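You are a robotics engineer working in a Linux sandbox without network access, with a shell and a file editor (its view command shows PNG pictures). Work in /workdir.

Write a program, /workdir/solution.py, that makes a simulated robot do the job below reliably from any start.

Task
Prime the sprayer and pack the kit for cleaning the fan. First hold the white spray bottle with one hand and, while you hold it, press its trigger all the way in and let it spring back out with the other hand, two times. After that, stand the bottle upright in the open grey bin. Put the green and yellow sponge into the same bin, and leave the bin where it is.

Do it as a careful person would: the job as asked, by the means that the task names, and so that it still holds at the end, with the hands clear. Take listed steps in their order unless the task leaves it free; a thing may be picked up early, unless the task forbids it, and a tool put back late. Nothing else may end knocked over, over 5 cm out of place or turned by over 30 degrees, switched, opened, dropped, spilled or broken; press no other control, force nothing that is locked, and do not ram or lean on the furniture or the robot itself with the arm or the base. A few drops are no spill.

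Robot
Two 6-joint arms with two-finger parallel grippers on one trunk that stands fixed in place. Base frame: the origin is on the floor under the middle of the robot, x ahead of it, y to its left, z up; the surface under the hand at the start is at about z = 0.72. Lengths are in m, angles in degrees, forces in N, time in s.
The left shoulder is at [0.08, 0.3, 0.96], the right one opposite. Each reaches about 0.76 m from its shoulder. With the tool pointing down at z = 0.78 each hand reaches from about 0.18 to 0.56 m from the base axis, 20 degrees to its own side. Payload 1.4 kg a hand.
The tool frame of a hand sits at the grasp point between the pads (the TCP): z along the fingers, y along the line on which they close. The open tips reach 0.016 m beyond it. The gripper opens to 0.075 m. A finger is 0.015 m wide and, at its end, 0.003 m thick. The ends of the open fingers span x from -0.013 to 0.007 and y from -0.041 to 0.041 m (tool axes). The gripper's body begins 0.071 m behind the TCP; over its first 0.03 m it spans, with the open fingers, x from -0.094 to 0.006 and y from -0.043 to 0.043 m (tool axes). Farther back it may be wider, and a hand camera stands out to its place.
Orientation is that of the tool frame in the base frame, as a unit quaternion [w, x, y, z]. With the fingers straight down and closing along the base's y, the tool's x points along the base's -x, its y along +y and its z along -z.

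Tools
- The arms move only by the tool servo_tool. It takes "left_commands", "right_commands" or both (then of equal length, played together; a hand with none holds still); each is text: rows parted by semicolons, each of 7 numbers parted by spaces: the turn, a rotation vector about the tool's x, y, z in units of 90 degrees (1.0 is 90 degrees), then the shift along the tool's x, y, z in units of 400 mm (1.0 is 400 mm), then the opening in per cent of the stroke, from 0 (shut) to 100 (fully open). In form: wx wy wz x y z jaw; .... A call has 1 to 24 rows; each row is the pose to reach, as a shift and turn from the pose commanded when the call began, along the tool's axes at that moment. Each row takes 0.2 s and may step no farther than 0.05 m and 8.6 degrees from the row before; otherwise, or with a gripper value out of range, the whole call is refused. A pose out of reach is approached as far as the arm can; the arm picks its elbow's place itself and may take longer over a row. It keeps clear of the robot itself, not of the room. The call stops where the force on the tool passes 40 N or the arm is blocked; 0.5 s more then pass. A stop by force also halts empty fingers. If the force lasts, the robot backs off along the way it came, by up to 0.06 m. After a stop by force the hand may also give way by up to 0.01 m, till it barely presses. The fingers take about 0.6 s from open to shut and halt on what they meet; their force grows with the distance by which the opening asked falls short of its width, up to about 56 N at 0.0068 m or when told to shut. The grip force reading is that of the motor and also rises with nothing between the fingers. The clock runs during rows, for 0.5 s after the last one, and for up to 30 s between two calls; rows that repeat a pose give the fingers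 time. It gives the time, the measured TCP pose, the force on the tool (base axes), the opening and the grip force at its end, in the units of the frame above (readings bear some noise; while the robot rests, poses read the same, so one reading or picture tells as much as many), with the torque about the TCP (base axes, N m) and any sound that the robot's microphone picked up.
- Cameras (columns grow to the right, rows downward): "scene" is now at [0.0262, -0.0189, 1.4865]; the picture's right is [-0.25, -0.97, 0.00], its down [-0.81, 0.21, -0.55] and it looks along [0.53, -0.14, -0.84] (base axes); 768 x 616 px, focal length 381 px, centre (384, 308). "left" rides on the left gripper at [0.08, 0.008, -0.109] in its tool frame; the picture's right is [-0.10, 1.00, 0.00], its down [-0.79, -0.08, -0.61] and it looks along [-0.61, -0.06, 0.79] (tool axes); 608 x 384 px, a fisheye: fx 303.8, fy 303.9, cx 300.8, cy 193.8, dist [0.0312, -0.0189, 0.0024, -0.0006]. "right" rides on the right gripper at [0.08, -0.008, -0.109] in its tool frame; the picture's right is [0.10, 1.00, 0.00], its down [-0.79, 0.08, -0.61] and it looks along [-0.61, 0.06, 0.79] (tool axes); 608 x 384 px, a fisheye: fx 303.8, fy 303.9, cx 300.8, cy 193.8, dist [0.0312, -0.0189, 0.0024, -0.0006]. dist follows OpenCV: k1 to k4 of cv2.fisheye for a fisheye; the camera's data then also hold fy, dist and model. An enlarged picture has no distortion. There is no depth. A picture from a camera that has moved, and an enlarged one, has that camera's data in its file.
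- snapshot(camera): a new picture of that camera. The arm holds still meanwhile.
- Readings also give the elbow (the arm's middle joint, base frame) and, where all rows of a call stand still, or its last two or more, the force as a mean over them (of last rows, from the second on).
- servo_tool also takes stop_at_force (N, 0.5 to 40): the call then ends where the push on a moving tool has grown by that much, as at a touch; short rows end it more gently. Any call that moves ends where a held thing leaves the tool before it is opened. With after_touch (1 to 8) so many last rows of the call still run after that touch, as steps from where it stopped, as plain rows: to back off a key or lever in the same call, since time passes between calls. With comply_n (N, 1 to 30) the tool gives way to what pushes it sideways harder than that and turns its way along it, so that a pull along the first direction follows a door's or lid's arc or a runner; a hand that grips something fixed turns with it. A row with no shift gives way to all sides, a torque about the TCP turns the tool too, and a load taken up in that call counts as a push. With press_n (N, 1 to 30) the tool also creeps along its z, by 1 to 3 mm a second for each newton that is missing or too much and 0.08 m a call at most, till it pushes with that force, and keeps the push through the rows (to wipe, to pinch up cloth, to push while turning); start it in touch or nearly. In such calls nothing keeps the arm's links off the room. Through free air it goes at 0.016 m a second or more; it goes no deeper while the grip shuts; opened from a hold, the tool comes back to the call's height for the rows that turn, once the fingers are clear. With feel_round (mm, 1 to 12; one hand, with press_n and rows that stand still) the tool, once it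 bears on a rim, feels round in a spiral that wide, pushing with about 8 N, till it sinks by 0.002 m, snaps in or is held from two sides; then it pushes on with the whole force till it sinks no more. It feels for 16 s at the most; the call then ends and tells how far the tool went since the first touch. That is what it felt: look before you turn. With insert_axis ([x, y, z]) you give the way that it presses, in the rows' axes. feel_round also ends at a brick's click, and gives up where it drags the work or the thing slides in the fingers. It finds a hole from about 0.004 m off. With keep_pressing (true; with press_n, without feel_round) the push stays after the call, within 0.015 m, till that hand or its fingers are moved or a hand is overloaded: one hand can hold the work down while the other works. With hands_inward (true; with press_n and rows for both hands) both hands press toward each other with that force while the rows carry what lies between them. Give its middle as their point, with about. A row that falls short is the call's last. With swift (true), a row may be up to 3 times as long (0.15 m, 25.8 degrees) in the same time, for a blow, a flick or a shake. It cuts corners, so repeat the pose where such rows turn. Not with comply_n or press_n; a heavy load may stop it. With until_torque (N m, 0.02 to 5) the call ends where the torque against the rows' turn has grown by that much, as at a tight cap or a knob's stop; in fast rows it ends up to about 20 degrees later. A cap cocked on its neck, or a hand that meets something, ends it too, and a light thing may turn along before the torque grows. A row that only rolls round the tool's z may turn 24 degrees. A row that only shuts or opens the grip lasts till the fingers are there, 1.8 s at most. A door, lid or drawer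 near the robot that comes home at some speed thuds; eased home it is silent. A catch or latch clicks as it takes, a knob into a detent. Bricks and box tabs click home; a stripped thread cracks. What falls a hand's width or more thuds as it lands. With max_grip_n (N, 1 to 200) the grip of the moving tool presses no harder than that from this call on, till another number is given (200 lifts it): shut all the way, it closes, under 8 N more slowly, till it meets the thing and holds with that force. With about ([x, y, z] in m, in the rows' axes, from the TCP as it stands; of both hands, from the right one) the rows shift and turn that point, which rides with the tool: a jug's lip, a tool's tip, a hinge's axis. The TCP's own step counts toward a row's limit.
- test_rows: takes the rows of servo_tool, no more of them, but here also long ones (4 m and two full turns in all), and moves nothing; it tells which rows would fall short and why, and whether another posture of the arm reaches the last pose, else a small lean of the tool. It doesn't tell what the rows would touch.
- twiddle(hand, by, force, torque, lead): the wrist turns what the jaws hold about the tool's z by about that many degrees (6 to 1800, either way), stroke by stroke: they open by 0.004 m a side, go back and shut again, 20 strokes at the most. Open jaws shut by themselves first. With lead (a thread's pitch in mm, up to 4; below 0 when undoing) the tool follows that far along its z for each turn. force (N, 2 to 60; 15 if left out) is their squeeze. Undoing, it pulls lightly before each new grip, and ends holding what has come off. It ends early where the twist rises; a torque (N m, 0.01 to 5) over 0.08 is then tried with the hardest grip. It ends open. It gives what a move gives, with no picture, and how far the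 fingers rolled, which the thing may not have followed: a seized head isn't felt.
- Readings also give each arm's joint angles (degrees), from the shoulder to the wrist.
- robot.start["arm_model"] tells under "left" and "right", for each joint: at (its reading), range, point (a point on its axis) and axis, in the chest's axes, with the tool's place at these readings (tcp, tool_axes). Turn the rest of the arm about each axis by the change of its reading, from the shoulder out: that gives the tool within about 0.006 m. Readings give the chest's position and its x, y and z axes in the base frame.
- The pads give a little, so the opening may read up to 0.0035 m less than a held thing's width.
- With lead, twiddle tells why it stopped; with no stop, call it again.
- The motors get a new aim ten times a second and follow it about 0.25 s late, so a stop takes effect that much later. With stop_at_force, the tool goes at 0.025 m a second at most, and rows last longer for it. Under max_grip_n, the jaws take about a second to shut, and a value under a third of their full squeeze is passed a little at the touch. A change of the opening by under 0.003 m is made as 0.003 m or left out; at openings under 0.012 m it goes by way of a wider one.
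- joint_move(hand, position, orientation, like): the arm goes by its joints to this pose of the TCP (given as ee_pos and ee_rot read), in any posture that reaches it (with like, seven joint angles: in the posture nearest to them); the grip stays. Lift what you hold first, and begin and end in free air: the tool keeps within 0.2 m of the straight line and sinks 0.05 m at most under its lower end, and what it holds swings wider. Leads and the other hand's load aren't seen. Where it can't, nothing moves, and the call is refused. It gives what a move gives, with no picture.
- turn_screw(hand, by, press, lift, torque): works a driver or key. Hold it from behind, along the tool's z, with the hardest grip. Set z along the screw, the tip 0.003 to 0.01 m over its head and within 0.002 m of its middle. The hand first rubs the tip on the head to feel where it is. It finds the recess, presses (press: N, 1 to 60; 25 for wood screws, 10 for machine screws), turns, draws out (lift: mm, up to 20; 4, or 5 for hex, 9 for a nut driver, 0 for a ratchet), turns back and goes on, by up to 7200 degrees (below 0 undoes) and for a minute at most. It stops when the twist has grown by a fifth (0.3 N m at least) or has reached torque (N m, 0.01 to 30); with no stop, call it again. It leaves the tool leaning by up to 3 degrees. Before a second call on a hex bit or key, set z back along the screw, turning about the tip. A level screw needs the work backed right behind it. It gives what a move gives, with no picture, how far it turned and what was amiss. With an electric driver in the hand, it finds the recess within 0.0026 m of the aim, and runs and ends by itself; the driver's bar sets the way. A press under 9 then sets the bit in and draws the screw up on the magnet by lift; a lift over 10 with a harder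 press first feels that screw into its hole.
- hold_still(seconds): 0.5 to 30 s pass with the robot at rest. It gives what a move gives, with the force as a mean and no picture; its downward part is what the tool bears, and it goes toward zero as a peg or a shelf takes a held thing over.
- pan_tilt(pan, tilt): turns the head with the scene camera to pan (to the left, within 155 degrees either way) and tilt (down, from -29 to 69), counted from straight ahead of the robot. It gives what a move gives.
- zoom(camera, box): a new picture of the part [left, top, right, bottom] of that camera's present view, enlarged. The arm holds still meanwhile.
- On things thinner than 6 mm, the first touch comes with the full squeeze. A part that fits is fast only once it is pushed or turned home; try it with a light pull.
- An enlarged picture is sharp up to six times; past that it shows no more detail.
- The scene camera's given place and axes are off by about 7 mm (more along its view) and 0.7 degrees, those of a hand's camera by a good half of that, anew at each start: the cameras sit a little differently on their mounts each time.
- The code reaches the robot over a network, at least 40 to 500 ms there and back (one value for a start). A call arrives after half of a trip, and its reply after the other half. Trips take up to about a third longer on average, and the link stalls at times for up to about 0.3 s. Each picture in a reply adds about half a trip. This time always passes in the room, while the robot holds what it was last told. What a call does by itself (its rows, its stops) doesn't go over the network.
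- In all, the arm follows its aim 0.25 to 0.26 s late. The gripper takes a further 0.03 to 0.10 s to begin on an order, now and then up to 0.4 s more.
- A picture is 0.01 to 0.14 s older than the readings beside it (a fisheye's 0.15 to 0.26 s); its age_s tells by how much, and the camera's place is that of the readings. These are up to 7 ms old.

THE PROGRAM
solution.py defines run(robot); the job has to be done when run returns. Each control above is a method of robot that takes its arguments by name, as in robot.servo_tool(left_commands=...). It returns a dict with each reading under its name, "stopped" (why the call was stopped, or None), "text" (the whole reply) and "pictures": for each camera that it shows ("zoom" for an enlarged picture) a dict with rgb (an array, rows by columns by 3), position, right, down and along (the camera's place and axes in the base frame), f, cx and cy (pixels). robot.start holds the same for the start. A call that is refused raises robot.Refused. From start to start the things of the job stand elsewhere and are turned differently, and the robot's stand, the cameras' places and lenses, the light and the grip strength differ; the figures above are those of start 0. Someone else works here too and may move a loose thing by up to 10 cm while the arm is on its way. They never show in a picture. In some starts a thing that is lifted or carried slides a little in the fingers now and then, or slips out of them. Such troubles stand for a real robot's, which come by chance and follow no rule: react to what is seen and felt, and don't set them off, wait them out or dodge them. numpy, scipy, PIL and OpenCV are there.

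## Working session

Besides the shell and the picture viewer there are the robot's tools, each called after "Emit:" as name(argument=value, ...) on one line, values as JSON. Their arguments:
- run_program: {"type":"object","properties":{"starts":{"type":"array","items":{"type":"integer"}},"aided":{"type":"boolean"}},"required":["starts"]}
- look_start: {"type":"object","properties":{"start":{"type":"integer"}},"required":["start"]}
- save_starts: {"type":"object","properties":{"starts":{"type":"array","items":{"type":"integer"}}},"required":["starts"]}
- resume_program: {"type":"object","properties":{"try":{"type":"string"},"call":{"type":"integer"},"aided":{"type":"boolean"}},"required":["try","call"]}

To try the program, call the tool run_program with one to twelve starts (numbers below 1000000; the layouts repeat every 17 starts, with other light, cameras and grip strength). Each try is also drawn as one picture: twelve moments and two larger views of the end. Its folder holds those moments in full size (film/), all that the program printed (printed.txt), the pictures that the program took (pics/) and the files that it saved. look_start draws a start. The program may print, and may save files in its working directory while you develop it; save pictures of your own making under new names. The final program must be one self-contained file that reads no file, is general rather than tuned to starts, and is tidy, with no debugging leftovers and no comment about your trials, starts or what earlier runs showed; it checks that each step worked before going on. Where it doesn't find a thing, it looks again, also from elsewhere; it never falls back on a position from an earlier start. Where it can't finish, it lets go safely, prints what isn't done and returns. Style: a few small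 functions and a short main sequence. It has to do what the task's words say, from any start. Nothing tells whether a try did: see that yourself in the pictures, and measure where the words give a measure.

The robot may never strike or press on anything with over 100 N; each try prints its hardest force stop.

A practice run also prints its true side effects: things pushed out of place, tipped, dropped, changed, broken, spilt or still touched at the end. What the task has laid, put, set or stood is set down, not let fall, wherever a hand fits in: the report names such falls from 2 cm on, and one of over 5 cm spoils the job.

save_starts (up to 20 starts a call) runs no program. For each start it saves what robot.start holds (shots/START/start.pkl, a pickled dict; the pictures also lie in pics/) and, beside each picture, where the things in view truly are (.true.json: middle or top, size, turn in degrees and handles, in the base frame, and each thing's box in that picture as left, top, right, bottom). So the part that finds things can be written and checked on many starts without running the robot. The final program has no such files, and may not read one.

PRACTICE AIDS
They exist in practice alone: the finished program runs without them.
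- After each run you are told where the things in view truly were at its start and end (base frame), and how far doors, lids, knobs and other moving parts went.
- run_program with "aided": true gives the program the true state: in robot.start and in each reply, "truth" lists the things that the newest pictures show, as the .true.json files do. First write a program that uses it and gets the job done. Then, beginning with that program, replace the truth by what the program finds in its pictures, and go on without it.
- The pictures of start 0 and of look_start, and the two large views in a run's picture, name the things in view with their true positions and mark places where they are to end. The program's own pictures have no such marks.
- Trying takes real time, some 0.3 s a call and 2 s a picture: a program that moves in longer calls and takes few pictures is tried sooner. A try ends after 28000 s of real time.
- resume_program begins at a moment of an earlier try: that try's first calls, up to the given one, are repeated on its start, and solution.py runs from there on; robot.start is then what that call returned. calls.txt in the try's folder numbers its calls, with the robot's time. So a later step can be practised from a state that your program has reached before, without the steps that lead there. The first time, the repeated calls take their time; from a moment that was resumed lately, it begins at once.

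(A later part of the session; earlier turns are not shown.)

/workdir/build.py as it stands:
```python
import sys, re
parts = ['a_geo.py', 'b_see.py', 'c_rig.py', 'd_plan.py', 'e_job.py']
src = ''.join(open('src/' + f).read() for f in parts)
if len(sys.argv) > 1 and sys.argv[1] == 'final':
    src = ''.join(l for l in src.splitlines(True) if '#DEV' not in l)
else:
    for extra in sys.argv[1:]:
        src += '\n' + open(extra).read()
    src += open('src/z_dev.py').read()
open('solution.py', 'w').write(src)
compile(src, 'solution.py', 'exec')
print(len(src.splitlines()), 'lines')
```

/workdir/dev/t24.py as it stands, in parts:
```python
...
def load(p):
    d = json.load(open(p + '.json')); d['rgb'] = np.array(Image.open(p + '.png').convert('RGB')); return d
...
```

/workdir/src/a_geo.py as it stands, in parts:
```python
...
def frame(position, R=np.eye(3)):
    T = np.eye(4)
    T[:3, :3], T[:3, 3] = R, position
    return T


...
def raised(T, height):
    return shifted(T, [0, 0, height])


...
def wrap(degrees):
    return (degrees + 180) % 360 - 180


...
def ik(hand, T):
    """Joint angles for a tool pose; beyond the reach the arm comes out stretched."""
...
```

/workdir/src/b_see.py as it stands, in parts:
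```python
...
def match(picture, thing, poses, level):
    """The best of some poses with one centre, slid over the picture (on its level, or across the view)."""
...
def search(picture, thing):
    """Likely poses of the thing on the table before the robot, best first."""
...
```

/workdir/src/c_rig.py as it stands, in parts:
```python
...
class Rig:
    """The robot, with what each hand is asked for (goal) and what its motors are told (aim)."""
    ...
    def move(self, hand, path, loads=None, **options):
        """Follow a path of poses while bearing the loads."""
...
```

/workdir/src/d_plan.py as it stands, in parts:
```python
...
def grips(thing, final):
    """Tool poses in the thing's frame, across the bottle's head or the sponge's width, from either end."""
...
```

```bash
cd /workdir && grep -v '^ *[0-9.]* mount' runs/042_start76/notes.txt | cut -c1-150 | head -150
```

```text
 10.8 locate bottle [0.504 0.345] -114 0.87 vs truth [-9. -3.  0.] -2
 10.8 locate sponge [0.342 0.03 ] 156 0.96 vs truth [-10.  -4.   0.] 0
 10.8 locate bin [ 0.441 -0.194] 1 0.87 vs truth [-8. -4.  0.] 1
 10.8 final grip bottle inf pitch 30
 10.8 relay bottle left pitch 40 twist 0 [0.478 0.032] 90
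 23.4 sight left bottle [13. 16. -6.] [-3.2 -0.1  1.4] 0.93 vs truth [ 4. 13. -6.] -1
 25.5 sight left bottle [-4. -6.  2.] [-3.  -0.   0.4] 0.93 vs truth [ 0.  7. -4.] -0
 29.8 close left [0.513 0.354 0.97 ] err [-0. -1.  1.] lead 7 w 0.075 0.0
 31.6 shut left [0.51  0.356 0.969] err [-3.  1.  0.] lead 6 w 0.024 50.7
 31.6       truth bottle [0.507, 0.344, 0.855] [0.72, 0.991] tilt 2 yaw -112 trig -0.0
 42.2 carried left [0.484 0.041 1.002] err [-2.  3.  8.] lead 41 w 0.024 51.2
 42.2       truth bottle [0.483, 0.05, 0.888] [0.752, 1.025] tilt 2 yaw 91 trig -0.0
 45.7 down left [0.484 0.042 0.968] err [-2.  3.  3.] lead 4 w 0.024 51.6
 45.7       truth bottle [0.481, 0.051, 0.855] [0.719, 0.991] tilt 1 yaw 91 trig -0.0
 47.4 open left [0.484 0.04  0.968] err [-1.  2.  1.] lead 2 w 0.0746 0.0
 47.4       truth bottle [0.483, 0.049, 0.855] [0.72, 0.99] tilt 0 yaw 91 trig -0.0
 55.2 locate bottle [0.478 0.044] 94 0.83 vs truth [-6.  1.  0.] 3
 55.2 locate sponge [0.342 0.03 ] 157 0.96 vs truth [-10.  -4.   0.] 0
 55.2 locate bin [ 0.441 -0.194] 1 0.87 vs truth [-8. -4.  0.] 1
 55.2 final grip bottle 0.057 pitch 35
 61.6 sight right bottle [ 20.  11. -26.] [ 0.2 -1.  -0. ] 0.89 vs truth [ 15.  11. -26.] 3
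 64.0 sight right bottle [ 3. -1.  8.] [ 0.8 -0.6  0.6] 0.89 vs truth [ 18.  10. -18.] 3
 71.7 close right [0.502 0.054 0.958] err [ 0. -0.  3.] lead 8 w 0.075 0.0
 73.6 shut right [0.496 0.053 0.957] err [-5. -1.  2.] lead 9 w 0.024 51.3
 73.6       truth bottle [0.489, 0.05, 0.855] [0.72, 0.99] tilt 0 yaw 94 trig -0.0
 77.4 STOP right stopped in row 9 (right hand): the held thing left the tool; the commanded pose is now the measured one
 77.4 TROUBLE stopped in row 9 (right hand): the held thing left the tool; the commanded pose is now the measured one
 87.6 locate bottle [0.485 0.051] 94 0.83 vs truth [-5.  1.  0.] 3
 87.6 locate sponge [0.342 0.03 ] 157 0.96 vs truth [-10.  -4.   0.] 0
 87.6 locate bin [ 0.44  -0.194] 1 0.87 vs truth [-9. -4.  0.] 1
 87.6 final grip bottle 0.066 pitch 30
 94.3 sight right bottle [ 22.  11. -27.] [ 0.2 -1.  -0.4] 0.89 vs truth [ 17.  12. -27.] 3
 96.6 sight right bottle [ 3. -1.  8.] [ 0.7 -0.6  0.9] 0.91 vs truth [ 20.  11. -19.] 3
103.0 close right [0.512 0.062 0.955] err [1. 0. 0.] lead 6 w 0.075 0.0
104.9 shut right [0.507 0.062 0.951] err [-4.  0. -3.] lead 3 w 0.024 51.4
104.9       truth bottle [0.498, 0.057, 0.855] [0.72, 0.991] tilt 1 yaw 93 trig -0.0
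109.6 STOP right stopped in row 10 (right hand): the held thing left the tool; the commanded pose is now the measured one
109.6 TROUBLE stopped in row 10 (right hand): the held thing left the tool; the commanded pose is now the measured one
120.1 locate bottle [0.482 0.083] 92 0.84 vs truth [-6.  0.  0.] 2
120.1 locate sponge [0.342 0.03 ] 156 0.96 vs truth [-10.  -4.   0.] 0
120.1 locate bin [ 0.441 -0.194] 0 0.87 vs truth [-8. -4.  0.] 0
120.1 final grip bottle 0.069 pitch 30
126.8 sight right bottle [ 23.   9. -26.] [-0.  -0.6  0.1] 0.90 vs truth [ 18.   9. -26.] 2
129.1 sight right bottle [ 3. -2.  8.] [ 0.6 -0.3  0.3] 0.90 vs truth [ 21.   7. -18.] 3
136.6 close right [0.509 0.089 0.955] err [ 1. -1.  0.] lead 5 w 0.075 0.1
138.5 shut right [0.503 0.09  0.955] err [-6.  1.  1.] lead 9 w 0.024 51.1
138.5       truth bottle [0.493, 0.088, 0.855] [0.72, 0.991] tilt 1 yaw 93 trig -0.0
143.1 STOP right stopped in row 11 (right hand): the held thing left the tool; the commanded pose is now the measured one
143.1 TROUBLE stopped in row 11 (right hand): the held thing left the tool; the commanded pose is now the measured one
153.1 locate bottle [0.494 0.092] 95 0.84 vs truth [-6.  1.  0.] 2
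153.1 locate sponge [0.342 0.03 ] 156 0.96 vs truth [-10.  -4.   0.] 0
153.1 locate bin [ 0.441 -0.194] 1 0.87 vs truth [-8. -4.  0.] 1
153.1 final grip bottle inf pitch 30
153.1 relay bottle left pitch 40 twist 0 [0.356 0.18 ] -150
168.2 sight left bottle [  5.  -6. -10.] [ 1.  -1.4 -3.6] 0.93 vs truth [ -1.  -5. -10.] -1
170.2 sight left bottle [ 1. -0.  2.] [ 0.9 -1.5 -0.2] 0.91 vs truth [-0. -5. -7.] -1
174.6 close left [0.498 0.087 0.967] err [-0.  1.  1.] lead 8 w 0.0746 0.1
176.5 shut left [0.498 0.086 0.966] err [-0. -1. -0.] lead 7 w 0.024 51.4
176.5       truth bottle [0.497, 0.097, 0.855] [0.72, 0.991] tilt 1 yaw 93 trig -0.0
185.2 carried left [0.358 0.179 0.996] err [-2.  2.  5.] lead 31 w 0.024 51.3
185.2       truth bottle [0.346, 0.164, 0.877] [0.741, 1.014] tilt 3 yaw -150 trig -0.0
188.8 down left [0.358 0.176 0.973] err [-2. -0. 11.] lead 12 w 0.024 51.3
188.8       truth bottle [0.347, 0.163, 0.856] [0.719, 0.992] tilt 3 yaw -151 trig -0.0
190.4 open left [0.357 0.178 0.973] err [-3.  2. -0.] lead 4 w 0.075 0.0
190.4       truth bottle [0.349, 0.157, 0.855] [0.72, 0.99] tilt 0 yaw -151 trig -0.0
197.4 locate bottle [0.345 0.157] -152 0.83 vs truth [-9. -2.  0.] -1
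197.4 locate sponge [0.341 0.03 ] 157 0.96 vs truth [-11.  -4.  -0.] 0
197.4 locate bin [ 0.441 -0.194] 1 0.87 vs truth [-8. -4.  0.] 1
197.4 final grip bottle 0.061 pitch 45
204.4 sight right bottle [ 24. -11. -16.] [ 0.8 -2.4  1.4] 0.92 vs truth [ 16. -13. -16.] 0
206.6 sight right bottle [-2.  0.  3.] [ 0.7 -2.1  0.8] 0.95 vs truth [ 14. -13. -13.] 1
212.0 close right [0.369 0.149 0.96 ] err [1. 1. 0.] lead 3 w 0.0746 0.0
213.8 shut right [0.369 0.149 0.96 ] err [1. 1. 0.] lead 3 w 0.024 51.4
213.8       truth bottle [0.349, 0.157, 0.855] [0.72, 0.99] tilt 0 yaw -151 trig -0.0
218.5 STOP right stopped in row 11 (right hand): the held thing left the tool; the commanded pose is now the measured one
218.5 TROUBLE stopped in row 11 (right hand): the held thing left the tool; the commanded pose is now the measured one
227.3 locate bottle [0.341 0.15 ] -151 0.85 vs truth [-8. -2.  0.] -2
227.3 locate sponge [0.342 0.03 ] 156 0.96 vs truth [-10.  -4.   0.] 0
227.3 locate bin [ 0.441 -0.194] 1 0.87 vs truth [-8. -4.  0.] 1
227.3 final grip bottle 0.070 pitch 45
234.3 sight right bottle [ 22. -11. -17.] [ 0.4 -2.3  1.3] 0.92 vs truth [ 14. -13. -17.] -0
236.4 sight right bottle [-0.  1.  4.] [ 0.5 -1.8  0.8] 0.94 vs truth [ 14. -12. -13.] 0
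240.7 close right [0.363 0.139 0.961] err [ 0. -1.  1.] lead 5 w 0.075 0.0
242.9 shut right [0.364 0.141 0.962] err [2. 1. 2.] lead 4 w 0.024 51.3
242.9       truth bottle [0.345, 0.149, 0.855] [0.72, 0.99] tilt 0 yaw -149 trig -0.0
246.9 STOP right stopped in row 10 (right hand): the held thing left the tool; the commanded pose is now the measured one
246.9 TROUBLE stopped in row 10 (right hand): the held thing left the tool; the commanded pose is now the measured one
256.6 locate bottle [0.335 0.142] -150 0.84 vs truth [-8. -2.  0.] -2
256.6 locate sponge [0.342 0.03 ] 156 0.96 vs truth [-10.  -4.   0.] 0
256.6 locate bin [ 0.441 -0.194] 0 0.87 vs truth [-8. -4.  0.] 0
256.6 final grip bottle 0.071 pitch 30
263.6 sight right bottle [ 28.  -7. -18.] [ 0.9 -1.9  0.9] 0.88 vs truth [ 20.  -9. -18.] -1
265.8 sight right bottle [-4.  0.  5.] [ 1.2 -1.1  1.6] 0.83 vs truth [ 16.  -9. -13.] 1
270.0 close right [0.357 0.134 0.96 ] err [-1. -1. -0.] lead 4 w 0.0746 0.1
271.9 shut right [0.359 0.135 0.959] err [ 0. -1. -0.] lead 3 w 0.024 51.3
271.9       truth bottle [0.339, 0.141, 0.855] [0.72, 0.99] tilt 0 yaw -148 trig -0.0
276.2 STOP right stopped in row 10 (right hand): the held thing left the tool; the commanded pose is now the measured one
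276.2 TROUBLE stopped in row 10 (right hand): the held thing left the tool; the commanded pose is now the measured one
286.1 locate bottle [0.332 0.133] -148 0.82 vs truth [-8. -2.  0.] -2
286.1 locate sponge [0.342 0.03 ] 157 0.96 vs truth [-10.  -4.   0.] 0
286.1 locate bin [ 0.44  -0.194] 1 0.87 vs truth [-9. -4.  0.] 1
286.1 final grip bottle 0.073 pitch 45
292.9 sight right bottle [ 24. -10. -17.] [ 0.5 -2.7  1.4] 0.92 vs truth [ 16. -12. -17.] -0
295.0 sight right bottle [-3.  0.  4.] [ 0.4 -2.3  0.5] 0.95 vs truth [ 13. -12. -13.] 0
299.3 close right [0.351 0.123 0.959] err [-1. -2. -1.] lead 4 w 0.0748 0.1
301.1 shut right [0.352 0.124 0.959] err [-1. -1. -1.] lead 3 w 0.024 51.0
301.1       truth bottle [0.335, 0.132, 0.855] [0.72, 0.99] tilt 0 yaw -146 trig -0.0
308.7 carried right [ 0.521 -0.     0.994] err [-5. -1. 10.] lead 51 w 0.024 51.4
308.7       truth bottle [0.516, -0.004, 0.886] [0.747, 1.024] tilt 3 yaw -107 trig -0.0
308.7 prime at [0.52  0.002 0.741] -105 [-43.  33. 122. -65.  28.   0.]
315.6 sight left bottle [13.  1.  1.] [ 1.8 -1.   1.6] 0.86 vs truth [17.  1. -8.] 3
317.6 sight left bottle [-2. -0.  3.] [ 1.2 -0.5  0.9] 0.78 vs truth [14.  1. -5.] 4
322.1 close left [ 0.522 -0.013  0.941] err [-0. -0.  0.] lead 4 w 0.075 0.1
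325.4 pinch left [ 0.523 -0.011  0.94 ] err [ 2.  2. -1.] lead 3 w 0.0524 24.2
325.4 holder right [ 0.522 -0.001  0.993] err [-4. -2.  8.] lead 52 w 0.024 51.1
325.4       truth bottle [0.517, -0.006, 0.884] [0.746, 1.022] tilt 4 yaw -107 trig 20.0
327.7 pinch left [ 0.523 -0.011  0.94 ] err [ 2.  2. -1.] lead 3 w 0.0524 24.5
327.7 holder right [ 0.522 -0.001  0.993] err [-4. -2.  8.] lead 52 w 0.024 51.3
327.7       truth bottle [0.517, -0.006, 0.884] [0.746, 1.022] tilt 4 yaw -107 trig 20.0
327.7 trigger 20 [0.36 0.39 0.44] [ 11.  -5. 193.]
329.9 unpinch left [ 0.523 -0.015  0.941] err [ 1. -1. -0.] lead 3 w 0.075 0.2
329.9       truth bottle [0.518, -0.004, 0.885] [0.747, 1.023] tilt 3 yaw -107 trig -0.0
329.9 trigger 0 [0.6  0.55 0.46] [ 16.  -8. 191.]
333.8 pinch left [ 0.524 -0.011  0.939] err [ 3.  3. -2.] lead 3 w 0.0522 23.8
333.8 holder right [ 0.522 -0.001  0.993] err [-4. -2.  8.] lead 52 w 0.024 50.4
333.8       truth bottle [0.517, -0.006, 0.884] [0.746, 1.022] tilt 3 yaw -107 trig 20.0
336.1 pinch left [ 0.524 -0.011  0.939] err [ 3.  3. -2.] lead 3 w 0.0522 23.7
336.1 holder right [ 0.522 -0.001  0.993] err [-4. -2.  8.] lead 52 w 0.024 51.4
336.1       truth bottle [0.517, -0.006, 0.884] [0.746, 1.022] tilt 3 yaw -107 trig 20.0
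336.1 trigger 20 [0.35 0.39 0.44] [ 10.  -3. 194.]
338.3 unpinch left [ 0.522 -0.016  0.941] err [ 1. -3.  0.] lead 4 w 0.075 0.0
338.3       truth bottle [0.518, -0.003, 0.885] [0.747, 1.023] tilt 3 yaw -106 trig -0.0
338.3 trigger 0 [0.6  0.55 0.46] [ 19.  -6. 193.]
346.5 check bin [-1.  1.  0.] [0. 0. 0.] 0.87
356.1 carried right [ 0.498 -0.204  0.993] err [-4. -0.  8.] lead 53 w 0.024 50.6
356.1       truth bottle [0.487, -0.199, 0.89] [0.755, 1.025] tilt 1 yaw 179 trig -0.0
359.6 down right [ 0.497 -0.204  0.961] err [-4.  0.  5.] lead 7 w 0.024 50.8
359.6       truth bottle [0.488, -0.2, 0.859] [0.724, 0.994] tilt 0 yaw 180 trig -0.0
361.3 open right [ 0.498 -0.204  0.961] err [-4. -0.  0.] lead 4 w 0.0748 0.2
361.3       truth bottle [0.488, -0.201, 0.859] [0.724, 0.995] tilt 1 yaw 180 trig -0.0
366.4 locate bottle [ 0.492 -0.209] 178 0.87 vs truth [-2. -7. -4.] -2
366.4 locate sponge [0.342 0.03 ] 157 0.96 vs truth [-10.  -4.  -0.] 0
366.4 locate bin [ 0.442 -0.194] 1 0.80 vs truth [-8. -4.  0.] 1
366.4 final grip sponge inf pitch 53
366.4 relay sponge left pitch 85 twist 0 [0.388 0.031] 45
381.1 sight left sponge [ 9. 13.  2.] [-1.3 -2.  -1.3] 0.97 vs truth [-1. 10.  2.] -1
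383.1 sight left sponge [ 0. -1. -1.] [-0.6 -2.  -0.3] 0.97 vs truth [-1.  9.  1.] -1
387.6 close left [0.351 0.042 0.744] err [ 0. -1.  0.] lead 5 w 0.075 0.1
390.8 shut left [0.35  0.042 0.743] err [-1. -0. -1.] lead 3 w 0.0583 3.7
390.8       truth sponge [0.353, 0.036, 0.736] 0.752 tilt None yaw 155 trig -0.0
```

```bash
cd /workdir && ls runs/042_start76 runs/042_start76/pics | head -80; sed -n 30,70p runs/042_start76/calls.txt | cut -c1-220; cat dev/lib.py
```

```text
runs/042_start76:
calls.txt
film
film.png
fits.png
log.pkl
looks.pkl
notes.txt
pics
printed.txt
solution.py

runs/042_start76/pics:
000_left.json
000_left.png
000_right.json
000_right.png
000_scene.json
000_scene.png
003_left.json
003_left.png
006_right.json
006_right.png
008_scene.json
008_scene.png
009_zoom.json
009_zoom.png
010_zoom.json
010_zoom.png
011_zoom.json
011_zoom.png
014_left.json
014_left.png
016_left.json
016_left.png
022_left.json
022_left.png
026_left.json
026_left.png
029_left.json
029_left.png
032_left.json
032_left.png
036_scene.json
036_scene.png
037_zoom.json
037_zoom.png
038_zoom.json
038_zoom.png
039_zoom.json
039_zoom.png
042_right.json
042_right.png
044_right.json
044_right.png
052_right.json
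052_right.png
060_scene.json
060_scene.png
061_zoom.json
061_zoom.png
062_zoom.json
062_zoom.png
063_zoom.json
063_zoom.png
066_right.json
066_right.png
068_right.json
068_right.png
074_right.json
074_right.png
082_scene.json
082_scene.png
083_zoom.json
083_zoom.png
084_zoom.json
084_zoom.png
085_zoom.json
085_zoom.png
088_right.json
30 56.1 s zoom
31 56.6 s zoom
32 61.6 s servo_tool
33 61.8 s snapshot
34 64.0 s servo_tool
35 64.1 s snapshot
36 67.9 s servo_tool
37 69.0 s servo_tool
38 70.7 s servo_tool
39 71.7 s servo_tool
40 73.6 s servo_tool
41 73.7 s snapshot
42 77.4 s servo_tool
43 78.8 s servo_tool
44 80.7 s servo_tool
45 86.2 s servo_tool
46 87.6 s servo_tool
47 87.8 s snapshot
48 88.2 s zoom
49 88.5 s zoom
50 89.1 s zoom
51 94.3 s servo_tool
52 94.4 s snapshot
53 96.6 s servo_tool
54 96.8 s snapshot
55 100.3 s servo_tool
56 102.0 s servo_tool
57 103.0 s servo_tool
58 104.9 s servo_tool
59 105.0 s snapshot
60 109.6 s servo_tool
61 111.1 s servo_tool
62 113.1 s servo_tool
63 118.6 s servo_tool
64 120.1 s servo_tool
65 120.2 s snapshot
66 120.6 s zoom
67 121.0 s zoom
68 121.6 s zoom
69 126.8 s servo_tool
70 126.9 s snapshot
import sys; sys.path.insert(0,'dev')
_src=''.join(open('src/'+f).read() for f in ('a_geo.py','b_see.py','c_rig.py','d_plan.py','e_job.py'))+open('src/z_dev.py').read()
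exec(_src)
```

View /workdir/runs/042_start76/film.png

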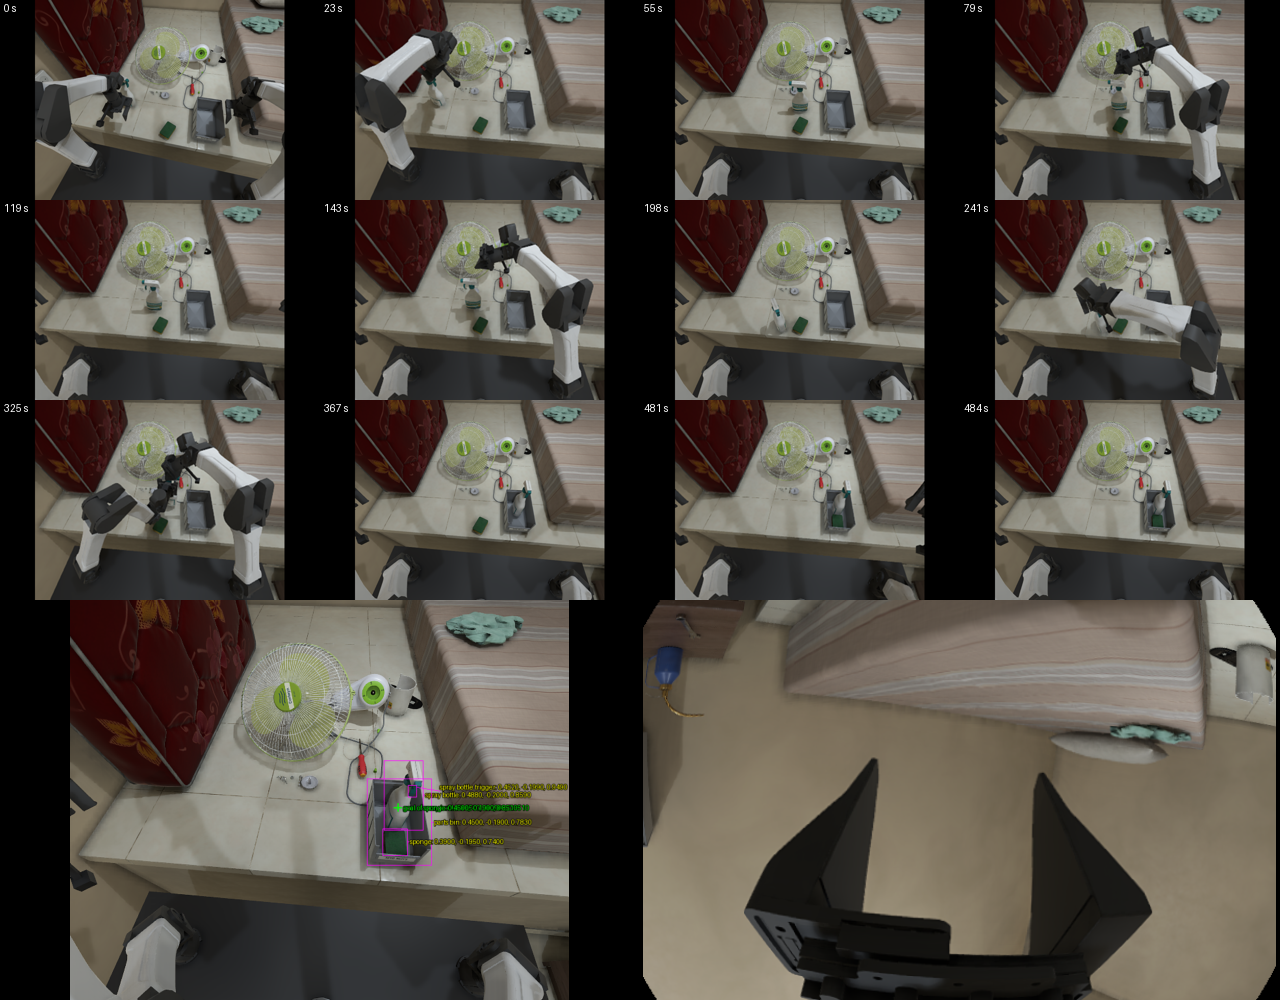

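```bash
cd /workdir && ls dev | tr '\n' ' '; cat > dev/t30.py <<'EOF'
exec(open('/workdir/dev/lib.py').read())
import glob,re,os,json
num=lambda s:np.array([float(x) for x in re.findall(r'-?\d+\.?\d*',s)])
br=lambda l:[num(x) for x in re.findall(r'\[([^\]]*)\]',l)]
rows=[]
for d in sorted(glob.glob('/workdir/runs/0*/notes.txt')):
    if d[14:17]<sys.argv[1]: continue
    D=os.path.dirname(d)
    N=open(d).read().splitlines()
    try: L=pickle.load(open(D+'/log.pkl','rb'))
    except Exception: continue
    mount={}
    for i,l in enumerate(N):
        m=re.match(r'\s*([\d.]+) mount (\w+)',l)
        if m: mount[m.group(2)]=br(l)[0]
        m=re.match(r'\s*([\d.]+) shut (\w+)',l)
        if m and i+2<len(N) and 'truth bottle' in N[i+1]:
            t,hand=float(m.group(1)),m.group(2)
            slip='left the tool' in N[i+2]
            other='STOP' in N[i+2] or 'TROUBLE' in N[i+2]
            k=min(range(len(L)),key=lambda k:abs(L[k]['time_s']-t))
            e=L[k]; w,x,y,z=e[hand+'_ee_rot']; R=Rotation.from_quat([x,y,z,w]).as_matrix()
            pitch=np.degrees(np.arcsin(-R[2,2])); byaw=float(re.search(r'yaw (-?\d+)',N[i+1]).group(1))
            rel=wrap(np.degrees(np.arctan2(R[1,2],R[0,2]))-byaw)
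            s=[x for x in N[:i] if 'sight '+hand+' bottle' in x][-1]
            rows.append(dict(run=D[14:],t=t,hand=hand,slip=slip,other=other,pitch=pitch,rel=rel,force=e[hand+'_grasp_force'],w=e[hand+'_width'],mount=mount.get(hand),vs=br(s)[-1],err=br(l)[1],pos=e[hand+'_ee_pos'],tilt=re.search(r'tilt (\S+)',N[i+1]).group(1),nxt=N[i+2][:70],q=ik(hand,frame(e[hand+'_ee_pos'],R))))
pickle.dump(rows,open('tmp/grips.pkl','wb'))
print(len(rows),sum(r['slip'] for r in rows))
for r in rows:
    if r['slip']: print(r['run'],r['t'],r['hand'],'pitch %.0f rel %.0f F %.0f w %.4f'%(r['pitch'],r['rel'],r['force'],r['w']),'mount',r['mount'],'vs',r['vs'],'err',r['err'],'tilt',r['tilt'],r['nxt'][24:42])
EOF
python dev/t30.py 020
```

```text
base.py bins.py brief.py data.py ex1.py ex2.py ex3.py ex4.py ex5.py ex6.py ex7.py exh.py geo.py kin.py layouts.py lib.py log.py mont.py primed.py probe.py r1.py rig.py see.py stale.py sub.py t1.py t10.py t11.py t12.py t13.py t14.py t15.py t16.py t17.py t18.py t19.py t2.py t20.py t21.py t22.py t23.py t24.py t25.py t26.py t27.py t28.py t29.py t3.py t30.py t31.py t4.py t5.py t6.py t7.py t8.py t9.py vis.py 234 30
020_start2 77.0 right pitch 40 rel -177 F 51 w 0.0240 mount [ 1.5 -0.7 -5.1] vs [ 0.  1. -7.] err [-1.  2.  2.] tilt 2  in row 9 (right h
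021_start0 32.8 left pitch 35 rel -179 F 56 w 0.0238 mount [-4.5  1.9 -2. ] vs [ 6. -2.  8.] err [ 1. -0. -1.] tilt 0 in row 11 (left ha
021_start0 67.0 left pitch 35 rel -179 F 56 w 0.0238 mount [-4.5  1.9 -2. ] vs [ 7. -3.  8.] err [ 2. -0. -1.] tilt 0 in row 10 (left ha
021_start3 66.5 right pitch 40 rel -1 F 60 w 0.0240 mount [ 0.2 -3.   1. ] vs [ 5. 17.  7.] err [-6.  3. -0.] tilt 1  in row 9 (right h
021_start4 72.3 right pitch 45 rel 4 F 59 w 0.0239 mount [ 1.5 -1.1 -4.8] vs [12. 16. 13.] err [ 0. -2. -2.] tilt 2  in row 9 (right h
021_start4 100.3 right pitch 45 rel 4 F 59 w 0.0239 mount [ 1.5 -1.1 -4.8] vs [ 9. 15. 15.] err [ 1. -2. -0.] tilt 2  in row 11 (right 
022_start1 67.1 right pitch 45 rel -177 F 52 w 0.0239 mount [-2.5  2.5 -6.5] vs [ 3. 10. -8.] err [ 2.  1. -3.] tilt 0  in row 11 (right 
022_start1 95.4 right pitch 45 rel -177 F 52 w 0.0239 mount [-2.5  2.5 -6.5] vs [ 3. 10. -8.] err [ 2. -0.  2.] tilt 0  in row 10 (right 
025_start15 30.5 left pitch 45 rel -180 F 58 w 0.0239 mount [-3.1  4.   0.9] vs [12. -1. -4.] err [-0. -2. -1.] tilt 1 in row 11 (left ha
028_start21 36.4 left pitch 40 rel 2 F 59 w 0.0240 mount [-3.1  2.5 -1. ] vs [  7. -15.   3.] err [-1. -1. -1.] tilt 1 in row 10 (left ha
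028_start22 53.8 right pitch 30 rel -180 F 58 w 0.0240 mount [ 2.5  2.8 -2. ] vs [ 9. -1. -6.] err [1. 4. 4.] tilt 2  in row 11 (right 
028_start26 32.6 left pitch 45 rel -179 F 50 w 0.0240 mount [ 3.   5.9 -6.9] vs [ 7. -9. -7.] err [ 0. -1. -1.] tilt 1 in row 14 (left ha
031_start19 119.6 right pitch 35 rel 2 F 51 w 0.0240 mount [-0.4  2.   0.6] vs [ 18.   5. -16.] err [-5. -1.  1.] tilt 1  in row 9 (right h
032_start21 37.7 left pitch 45 rel 2 F 59 w 0.0240 mount [-2.9  2.9 -1.5] vs [  8. -16.   3.] err [ 0. -1.  1.] tilt 0 in row 12 (left ha
032_start31 32.5 left pitch 45 rel -179 F 56 w 0.0239 mount [-7.6  2.7  2.9] vs [ 13.  14. -11.] err [-0.  2. -0.] tilt 0 in row 9 (left han
032_start35 159.7 right pitch 45 rel -179 F 52 w 0.0239 mount [-4.6  0.6 -2.6] vs [12. -7. -9.] err [ 1. -2.  3.] tilt 1  in row 9 (right h
032_start35 188.4 right pitch 35 rel -179 F 53 w 0.0239 mount [-5.2  0.6 -2.2] vs [10. -7. -7.] err [ 3. -3.  0.] tilt 2  in row 9 (right h
036_start64 35.6 left pitch 45 rel 1 F 54 w 0.0239 mount [-4.3  1.2 -1.9] vs [17. -3. 14.] err [ 2.  1. -2.] tilt 3 in row 10 (left ha
036_start69 72.0 right pitch 45 rel -177 F 52 w 0.0239 mount [-1.3  2.  -9.1] vs [ 2. 10. -8.] err [ 4.  2. -1.] tilt 0  in row 9 (right h
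036_start71 42.6 left pitch 30 rel 180 F 60 w 0.0240 mount [ 2.8  2.7 -0.8] vs [-4. -7.  3.] err [ 0. -0. -0.] tilt 0 in row 9 (left han
036_start71 83.0 left pitch 30 rel 179 F 60 w 0.0240 mount [ 2.8  2.7 -0.8] vs [-3. -9.  4.] err [ 1. -0.  1.] tilt 0 in row 9 (left han
036_start72 34.9 left pitch 44 rel -180 F 59 w 0.0239 mount [ 1.   0.  -5.9] vs [14.  0.  0.] err [ 5. -4.  2.] tilt 2 in row 12 (left ha
036_start74 32.9 left pitch 45 rel 179 F 56 w 0.0238 mount [-2.3 -0.9  0.9] vs [  4. -12.   5.] err [ 2. -2.  1.] tilt 2 in row 10 (left ha
042_start70 63.7 right pitch 40 rel -177 F 52 w 0.0238 mount [-1.6  2.4 -3.1] vs [ 0.  3. -8.] err [-2.  2.  2.] tilt 2  in row 13 (right 
042_start76 73.6 right pitch 35 rel 1 F 51 w 0.0240 mount [-2.1  0.6 -2.5] vs [ 18.  10. -18.] err [-5. -1.  2.] tilt 0  in row 9 (right h
042_start76 104.9 right pitch 30 rel 2 F 51 w 0.0240 mount [-2.1  0.6 -2.5] vs [ 20.  11. -19.] err [-4.  0. -3.] tilt 1  in row 10 (right 
042_start76 138.5 right pitch 29 rel 1 F 51 w 0.0240 mount [-2.1  0.6 -2.5] vs [ 21.   7. -18.] err [-6.  1.  1.] tilt 1  in row 11 (right 
042_start76 213.8 right pitch 45 rel -179 F 51 w 0.0240 mount [-2.1  0.6 -2.5] vs [ 14. -13. -13.] err [1. 1. 0.] tilt 0  in row 11 (right 
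042_start76 242.9 right pitch 45 rel -180 F 51 w 0.0240 mount [-2.1  0.6 -2.5] vs [ 14. -12. -13.] err [2. 1. 2.] tilt 0  in row 10 (right 
042_start76 271.9 right pitch 30 rel -179 F 51 w 0.0240 mount [-2.1  0.6 -2.5] vs [ 16.  -9. -13.] err [ 0. -1. -0.] tilt 0  in row 10 (right 
```

```bash
cd /workdir && ls runs/042_start76/pics | grep png | tr '\n' ' '; cat dev/mont.py; sed -n 1,40p dev/probe.py; grep -n snapshot runs/042_start76/calls.txt | awk '{printf "%s@%s ", $1,$2}'
```

```text
000_left.png 000_right.png 000_scene.png 003_left.png 006_right.png 008_scene.png 009_zoom.png 010_zoom.png 011_zoom.png 014_left.png 016_left.png 022_left.png 026_left.png 029_left.png 032_left.png 036_scene.png 037_zoom.png 038_zoom.png 039_zoom.png 042_right.png 044_right.png 052_right.png 060_scene.png 061_zoom.png 062_zoom.png 063_zoom.png 066_right.png 068_right.png 074_right.png 082_scene.png 083_zoom.png 084_zoom.png 085_zoom.png 088_right.png 090_right.png 097_right.png 105_scene.png 106_zoom.png 107_zoom.png 108_zoom.png 111_left.png 113_left.png 118_left.png 122_left.png 124_left.png 126_left.png 130_scene.png 131_zoom.png 132_zoom.png 133_zoom.png 135_right.png 137_right.png 144_right.png 150_scene.png 151_zoom.png 152_zoom.png 153_zoom.png 155_right.png 157_right.png 163_right.png 170_scene.png 171_zoom.png 172_zoom.png 173_zoom.png 175_right.png 177_right.png 183_right.png 189_scene.png 190_zoom.png 191_zoom.png 192_zoom.png 194_right.png 196_right.png 201_right.png 205_right.png 208_left.png 210_left.png 216_left.png 218_left.png 219_left.png 221_left.png 222_left.png 224_left.png 226_left.png 227_left.png 229_left.png 230_left.png 234_scene.png 235_zoom.png 238_right.png 240_right.png 242_right.png 245_scene.png 246_zoom.png 247_zoom.png 248_zoom.png 251_left.png 253_left.png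 259_left.png 262_left.png 264_left.png 266_left.png 268_left.png 271_left.png 274_left.png 277_scene.png 278_zoom.png 279_zoom.png 280_zoom.png 283_right.png 285_right.png 290_right.png 294_right.png 297_right.png 299_right.png 301_right.png 303_right.png 306_right.png 310_scene.png 311_zoom.png 312_zoom.png 313_zoom.png import sys
from PIL import Image
def mont(files, out, cols=2, scale=1.0, flip=False):
    ims=[Image.open(f).convert('RGB') for f in files]
    ims=[i.resize((int(i.width*scale),int(i.height*scale)),Image.LANCZOS) for i in ims]
    w=max(i.width for i in ims); h=max(i.height for i in ims)
    im=Image.new('RGB',(w*cols,h*((len(ims)+cols-1)//cols)))
    for j,i in enumerate(ims): im.paste(i,((j%cols)*w,(j//cols)*h))
    im.save(out)
if __name__=='__main__':
    mont(sys.argv[4:], sys.argv[1], int(sys.argv[2]), float(sys.argv[3]))
def run(robot):
    rig = Rig(robot)
    here = rig.pose('right')
    C = np.array([0.085, 0, -0.12])
    def ok(*Ts):
        rows = [gap(here, T) for T in Ts]
        return robot.test_rows(right_commands='; '.join(' '.join(f'{v:.5f}' for v in (*(w / 90), *(d / 0.4), 100)) for d, w in rows))['text']
    for y, heading, pitch in ((-0.15, 0, 53), (-0.3, 0, 58), (-0.05, 40, 55), (0.05, 60, 55), (-0.15, 0, 30)):
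        out = []
        P = lambda x, z: frame([x, y, z], tool_rot(heading, pitch)) @ frame(-C)
        for x in (0.195, 0.185, 0.175, 0.165, 0.15, 0.12):
            lo, hi, why = 0.78, 0.98, ''
            for _ in range(6):
                mid = (lo + hi) / 2
                t = ok(raised(here, 0.15), P(x, 1.0), P(x, mid))
                if 'every row' not in t: lo, why = mid, 'B' if 'body' in t else 'j'
                else: hi = mid
            out.append('%.3f:%.3f%s' % (x, hi, why))
        print(y, heading, pitch, ' '.join(out))
2:2@5.6 4:4@10.9 6:6@12.4 11:11@23.5 13:13@25.7 18:18@31.8 21:21@42.4 23:23@45.9 25:25@47.6 28:28@55.3 33:33@61.8 35:35@64.1 41:41@73.7 47:47@87.8 52:52@94.4 54:54@96.8 59:59@105.0 65:65@120.2 70:70@126.9 72:72@129.3 78:78@138.6 84:84@153.3 89:89@168.3 91:91@170.3 96:96@176.6 99:99@185.4 101:101@188.9 103:103@190.6 106:106@197.6 111:111@204.6 113:113@206.8 119:119@214.0 124:124@227.4 129:129@234.4 131:131@236.6 136:136@243.1 142:142@256.7 147:147@263.8 149:149@265.9 154:154@272.0 160:160@286.2 165:165@293.0 167:167@295.1 172:172@301.3 175:175@308.9 178:178@315.8 180:180@317.7 185:185@325.5 187:187@327.8 188:188@328.1 190:190@330.1 191:191@330.3 193:193@333.9 195:195@336.2 196:196@336.5 198:198@338.5 199:199@338.7 202:202@346.6 206:206@356.3 208:208@359.8 210:210@361.4 212:212@366.6 218:218@381.3 220:220@383.2 225:225@391.0 228:228@398.5 230:230@402.0 232:232@403.5 234:234@405.4 236:236@409.1 239:239@417.9 242:242@427.6 248:248@436.8 250:250@438.9 255:255@446.7 258:258@454.3 261:261@459.8 263:263@461.3 265:265@463.2 267:267@466.9 270:270@475.4 273:273@482.6 
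```

```bash
cd /workdir && P=runs/042_start76/pics; python dev/mont.py tmp/m.png 3 0.8 $P/022_left.png $P/118_left.png $P/052_right.png $P/074_right.png $P/097_right.png $P/144_right.png $P/163_right.png $P/183_right.png $P/201_right.png
```

```text
(no output)
```

View /workdir/tmp/m.png

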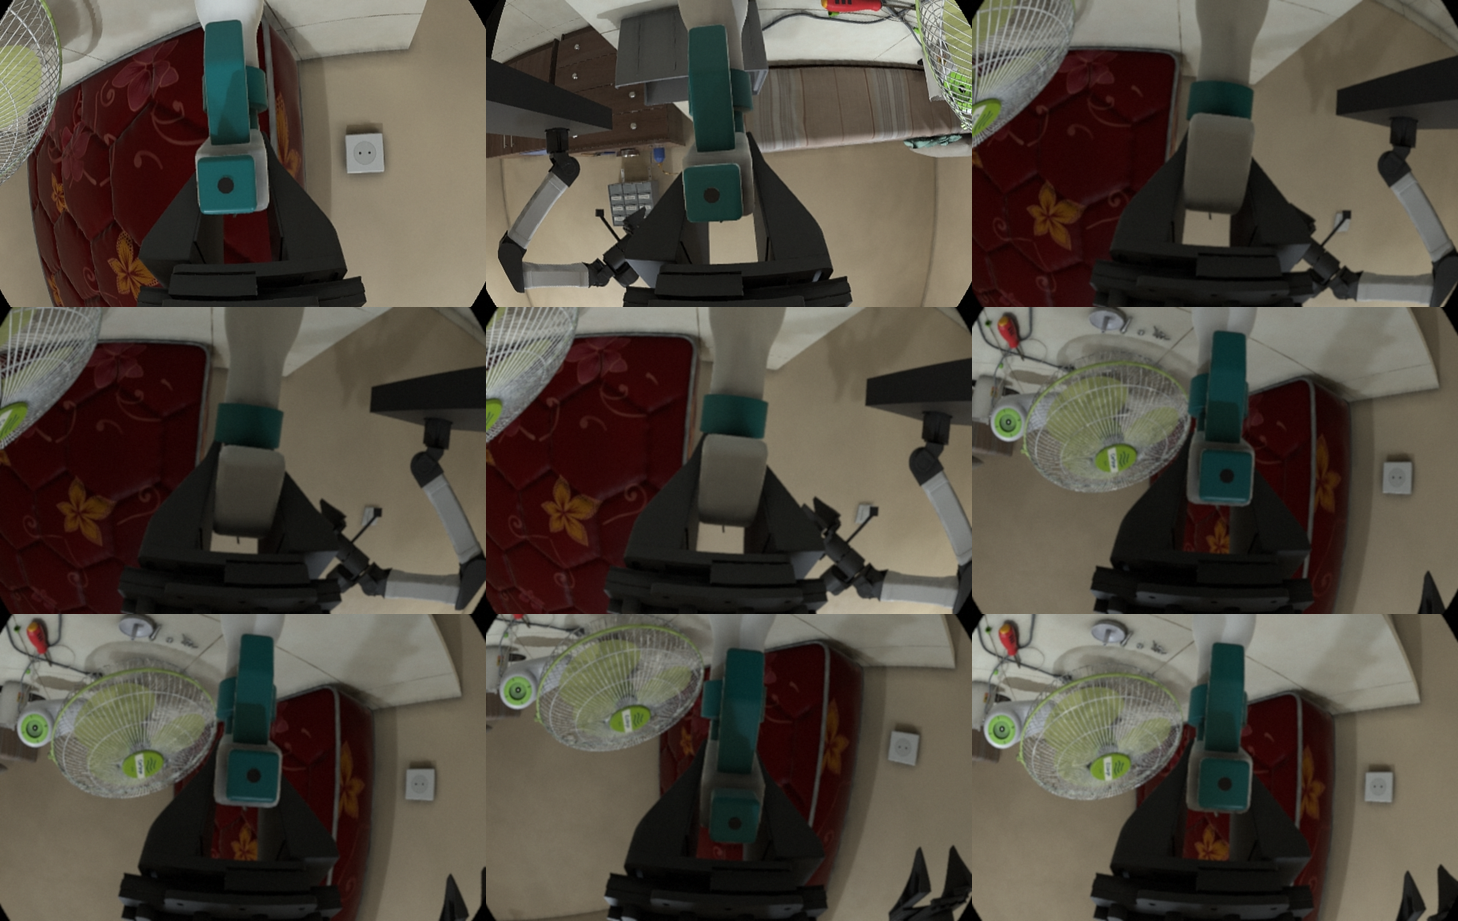

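```bash
cd /workdir && cat > dev/probe2.py <<'EOF'
def run(robot):
    rig = Rig(robot)
    hand = 'right'
    rig.jaw[hand] = 0
    rig.aim[hand] = np.array(AIM); rig.goal[hand] = G = np.array(GOAL)
    for k in range(1, 16):
        load = min(8, 1.5 * k)
        up = load / 1000 if k < 6 else 0.008 + 0.004 * (k - 5)
        try:
            rig.move(hand, [raised(G, up)], [load])
        except Trouble as e:
            print('trouble', e)
        r = robot.snapshot(camera=hand)
        t = {x['name']: x for x in r['truth']}.get('spray bottle')
        s = rig.state
        print(k, np.array(s[hand + '_ee_pos']), s[hand + '_width'], s[hand + '_grasp_force'], s[hand + '_wrist_force'], t and (t['centre'], t['foot_top_z'], t['tilt'], t['yaw']))
        if s['stopped']: print(s['text']); break
EOF
cat > dev/mkprobe.py <<'EOF'
import pickle,sys,subprocess
L=pickle.load(open(sys.argv[1]+'/log.pkl','rb')); t=float(sys.argv[2])
e=min(L,key=lambda e:abs(e['time_s']-t))
open('tmp/aim.py','w').write('AIM=%r\nGOAL=%r\n'%(e['aim'].tolist(),e['goal'].tolist()))
subprocess.run(['python','build.py','tmp/aim.py',sys.argv[3]])
EOF
python dev/mkprobe.py runs/042_start76 73.6 dev/probe2.py
```

```text
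1159 lines
```

Emit:
resume_program(try="runs/042_start76", call=40, aided=true)

```text
start 76: the program ran to its end; ended at 81 s after 12 calls; force stops 0; side effects: none; picture: runs/043_start76/film.png
truly, at the start (base frame, m): spray bottle middle [0.511, 0.343, 0.855], turned 68.0 degrees; spray bottle trigger middle [0.497, 0.309, 0.945], turned to -0.0 degrees (shut 0.0, open 20.0); parts bin middle [0.449, -0.19, 0.784], turned -90.0 degrees; sponge middle [0.352, 0.034, 0.736]; swing cord toggle middle [0.711, -0.15, 0.725], turned -98.0 degrees; pivot bolt middle [0.633, 0.139, 0.725], turned -93.0 degrees; pivot nut middle [0.65, 0.171, 0.723], turned -70.0 degrees; speed knob middle [0.626, 0.1, 0.737], turned -50.0 degrees; cross-head screwdriver middle [0.775, -0.094, 0.733], turned 93.0 degrees; mains cord middle [0.75, -0.129, 0.732]
truly, at the end (base frame, m): spray bottle middle [0.492, 0.053, 0.855], turned -85.0 degrees; spray bottle trigger middle [0.489, 0.09, 0.945], turned to -0.0 degrees (shut 0.0, open 20.0); parts bin middle [0.449, -0.19, 0.784], turned -90.0 degrees; sponge middle [0.352, 0.034, 0.736]; speed knob middle [0.626, 0.1, 0.737], turned -50.0 degrees; pivot bolt middle [0.633, 0.139, 0.725], turned -93.0 degrees; plate screw middle [0.624, 0.19, 0.722], turned 133.0 degrees; pivot nut middle [0.65, 0.171, 0.723], turned -70.0 degrees; plate screw middle [0.64, 0.197, 0.722], turned 88.0 degrees; plate screw middle [0.635, 0.209, 0.722], turned -32.0 degrees; plate screw middle [0.645, 0.205, 0.722], turned 75.0 degrees; plate screw middle [0.645, 0.214, 0.722], turned 67.0 degrees; plate screw middle [0.649, 0.226, 0.722], turned 18.0 degrees; front guard middle [0.843, 0.179, 0.93], turned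 18.0 degrees; cross-head screwdriver middle [0.775, -0.094, 0.733], turned 93.0 degrees; fan rotor middle [0.865, 0.178, 0.899], turned to 0.0 degrees (shut 0.0, open 360.0)
truly, parts that move: spray bottle trigger turns from 0 (shut) to 20 (open) degrees: -0 at the start, -0 to -0 on the way, -0 at the end; fan rotor turns from 0 (shut) to 360 (open) degrees: 0 at the start, 0 to 0 on the way, 0 at the end
1 [0.496 0.053 0.957] 0.024 50.8 [-3.3, -1.5, -1.6] ([0.489, 0.05, 0.855], [0.72, 0.99], 0, -86.0)
2 [0.496 0.052 0.958] 0.024 50.4 [-14.0, -5.5, -7.1] ([0.488, 0.049, 0.855], [0.72, 0.99], 0, -86.0)
3 [0.496 0.053 0.958] 0.024 50.6 [-10.2, -4.3, -8.4] ([0.488, 0.049, 0.855], [0.72, 0.99], 0, -86.0)
4 [0.496 0.052 0.959] 0.024 50.4 [-10.7, -4.8, -10.8] ([0.488, 0.048, 0.855], [0.72, 0.99], 0, -86.0)
5 [0.498 0.053 0.962] 0.024 49.6 [-3.5, -1.2, -8.5] ([0.491, 0.05, 0.858], [0.723, 0.993], 1, -86.0)
trouble stopped in row 1 (right hand): the held thing left the tool; the commanded pose is now the measured one
6 [0.507 0.063 1.01 ] 0.0 36.1 [-0.9, 0.4, 0.3] ([0.493, 0.053, 0.855], [0.72, 0.99], 0, -85.0)
time_s: 80.7
left_ee_pos: [0.2401, 0.4804, 1.1]
left_ee_rot: [0.46, -0.331, 0.802, 0.19]
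left_wrist_force: [0.8, 0.2, -0.7]
left_wrist_torque: [0.02, 0.03, -0.05]
left_width: 0.0746
left_grasp_force: 0.0
left_joint angles: [-45.3, -42.9, 0.0, 121.9, 41.2, 89.7, -0.2]
left_elbow: [-0.0518, 0.1871, 1.1541]
right_ee_pos: [0.5072, 0.063, 1.0105]
right_ee_rot: [-0.365, 0.655, -0.566, -0.342]
right_wrist_force: [-0.9, 0.4, 0.3]
right_wrist_torque: [-0.02, 0.03, 0.03]
right_width: 0.0
right_grasp_force: 36.1
right_joint angles: [28.3, 48.3, 0.0, 42.9, 51.6, 38.9, -51.7]
right_elbow: [0.2509, -0.197, 1.1358]
right joints allow a turn about the tool's z of: [30.0, -60.0]
chest position: [0.0, 0.0, 0.96]
chest axes: [[1.0, 0.0, 0.0], [0.0, 1.0, 0.0], [0.0, 0.0, 1.0]]
head pan, tilt: [5.1, 56.0]
stopped in row 1 (right hand): the held thing left the tool; the commanded pose is now the measured one
```

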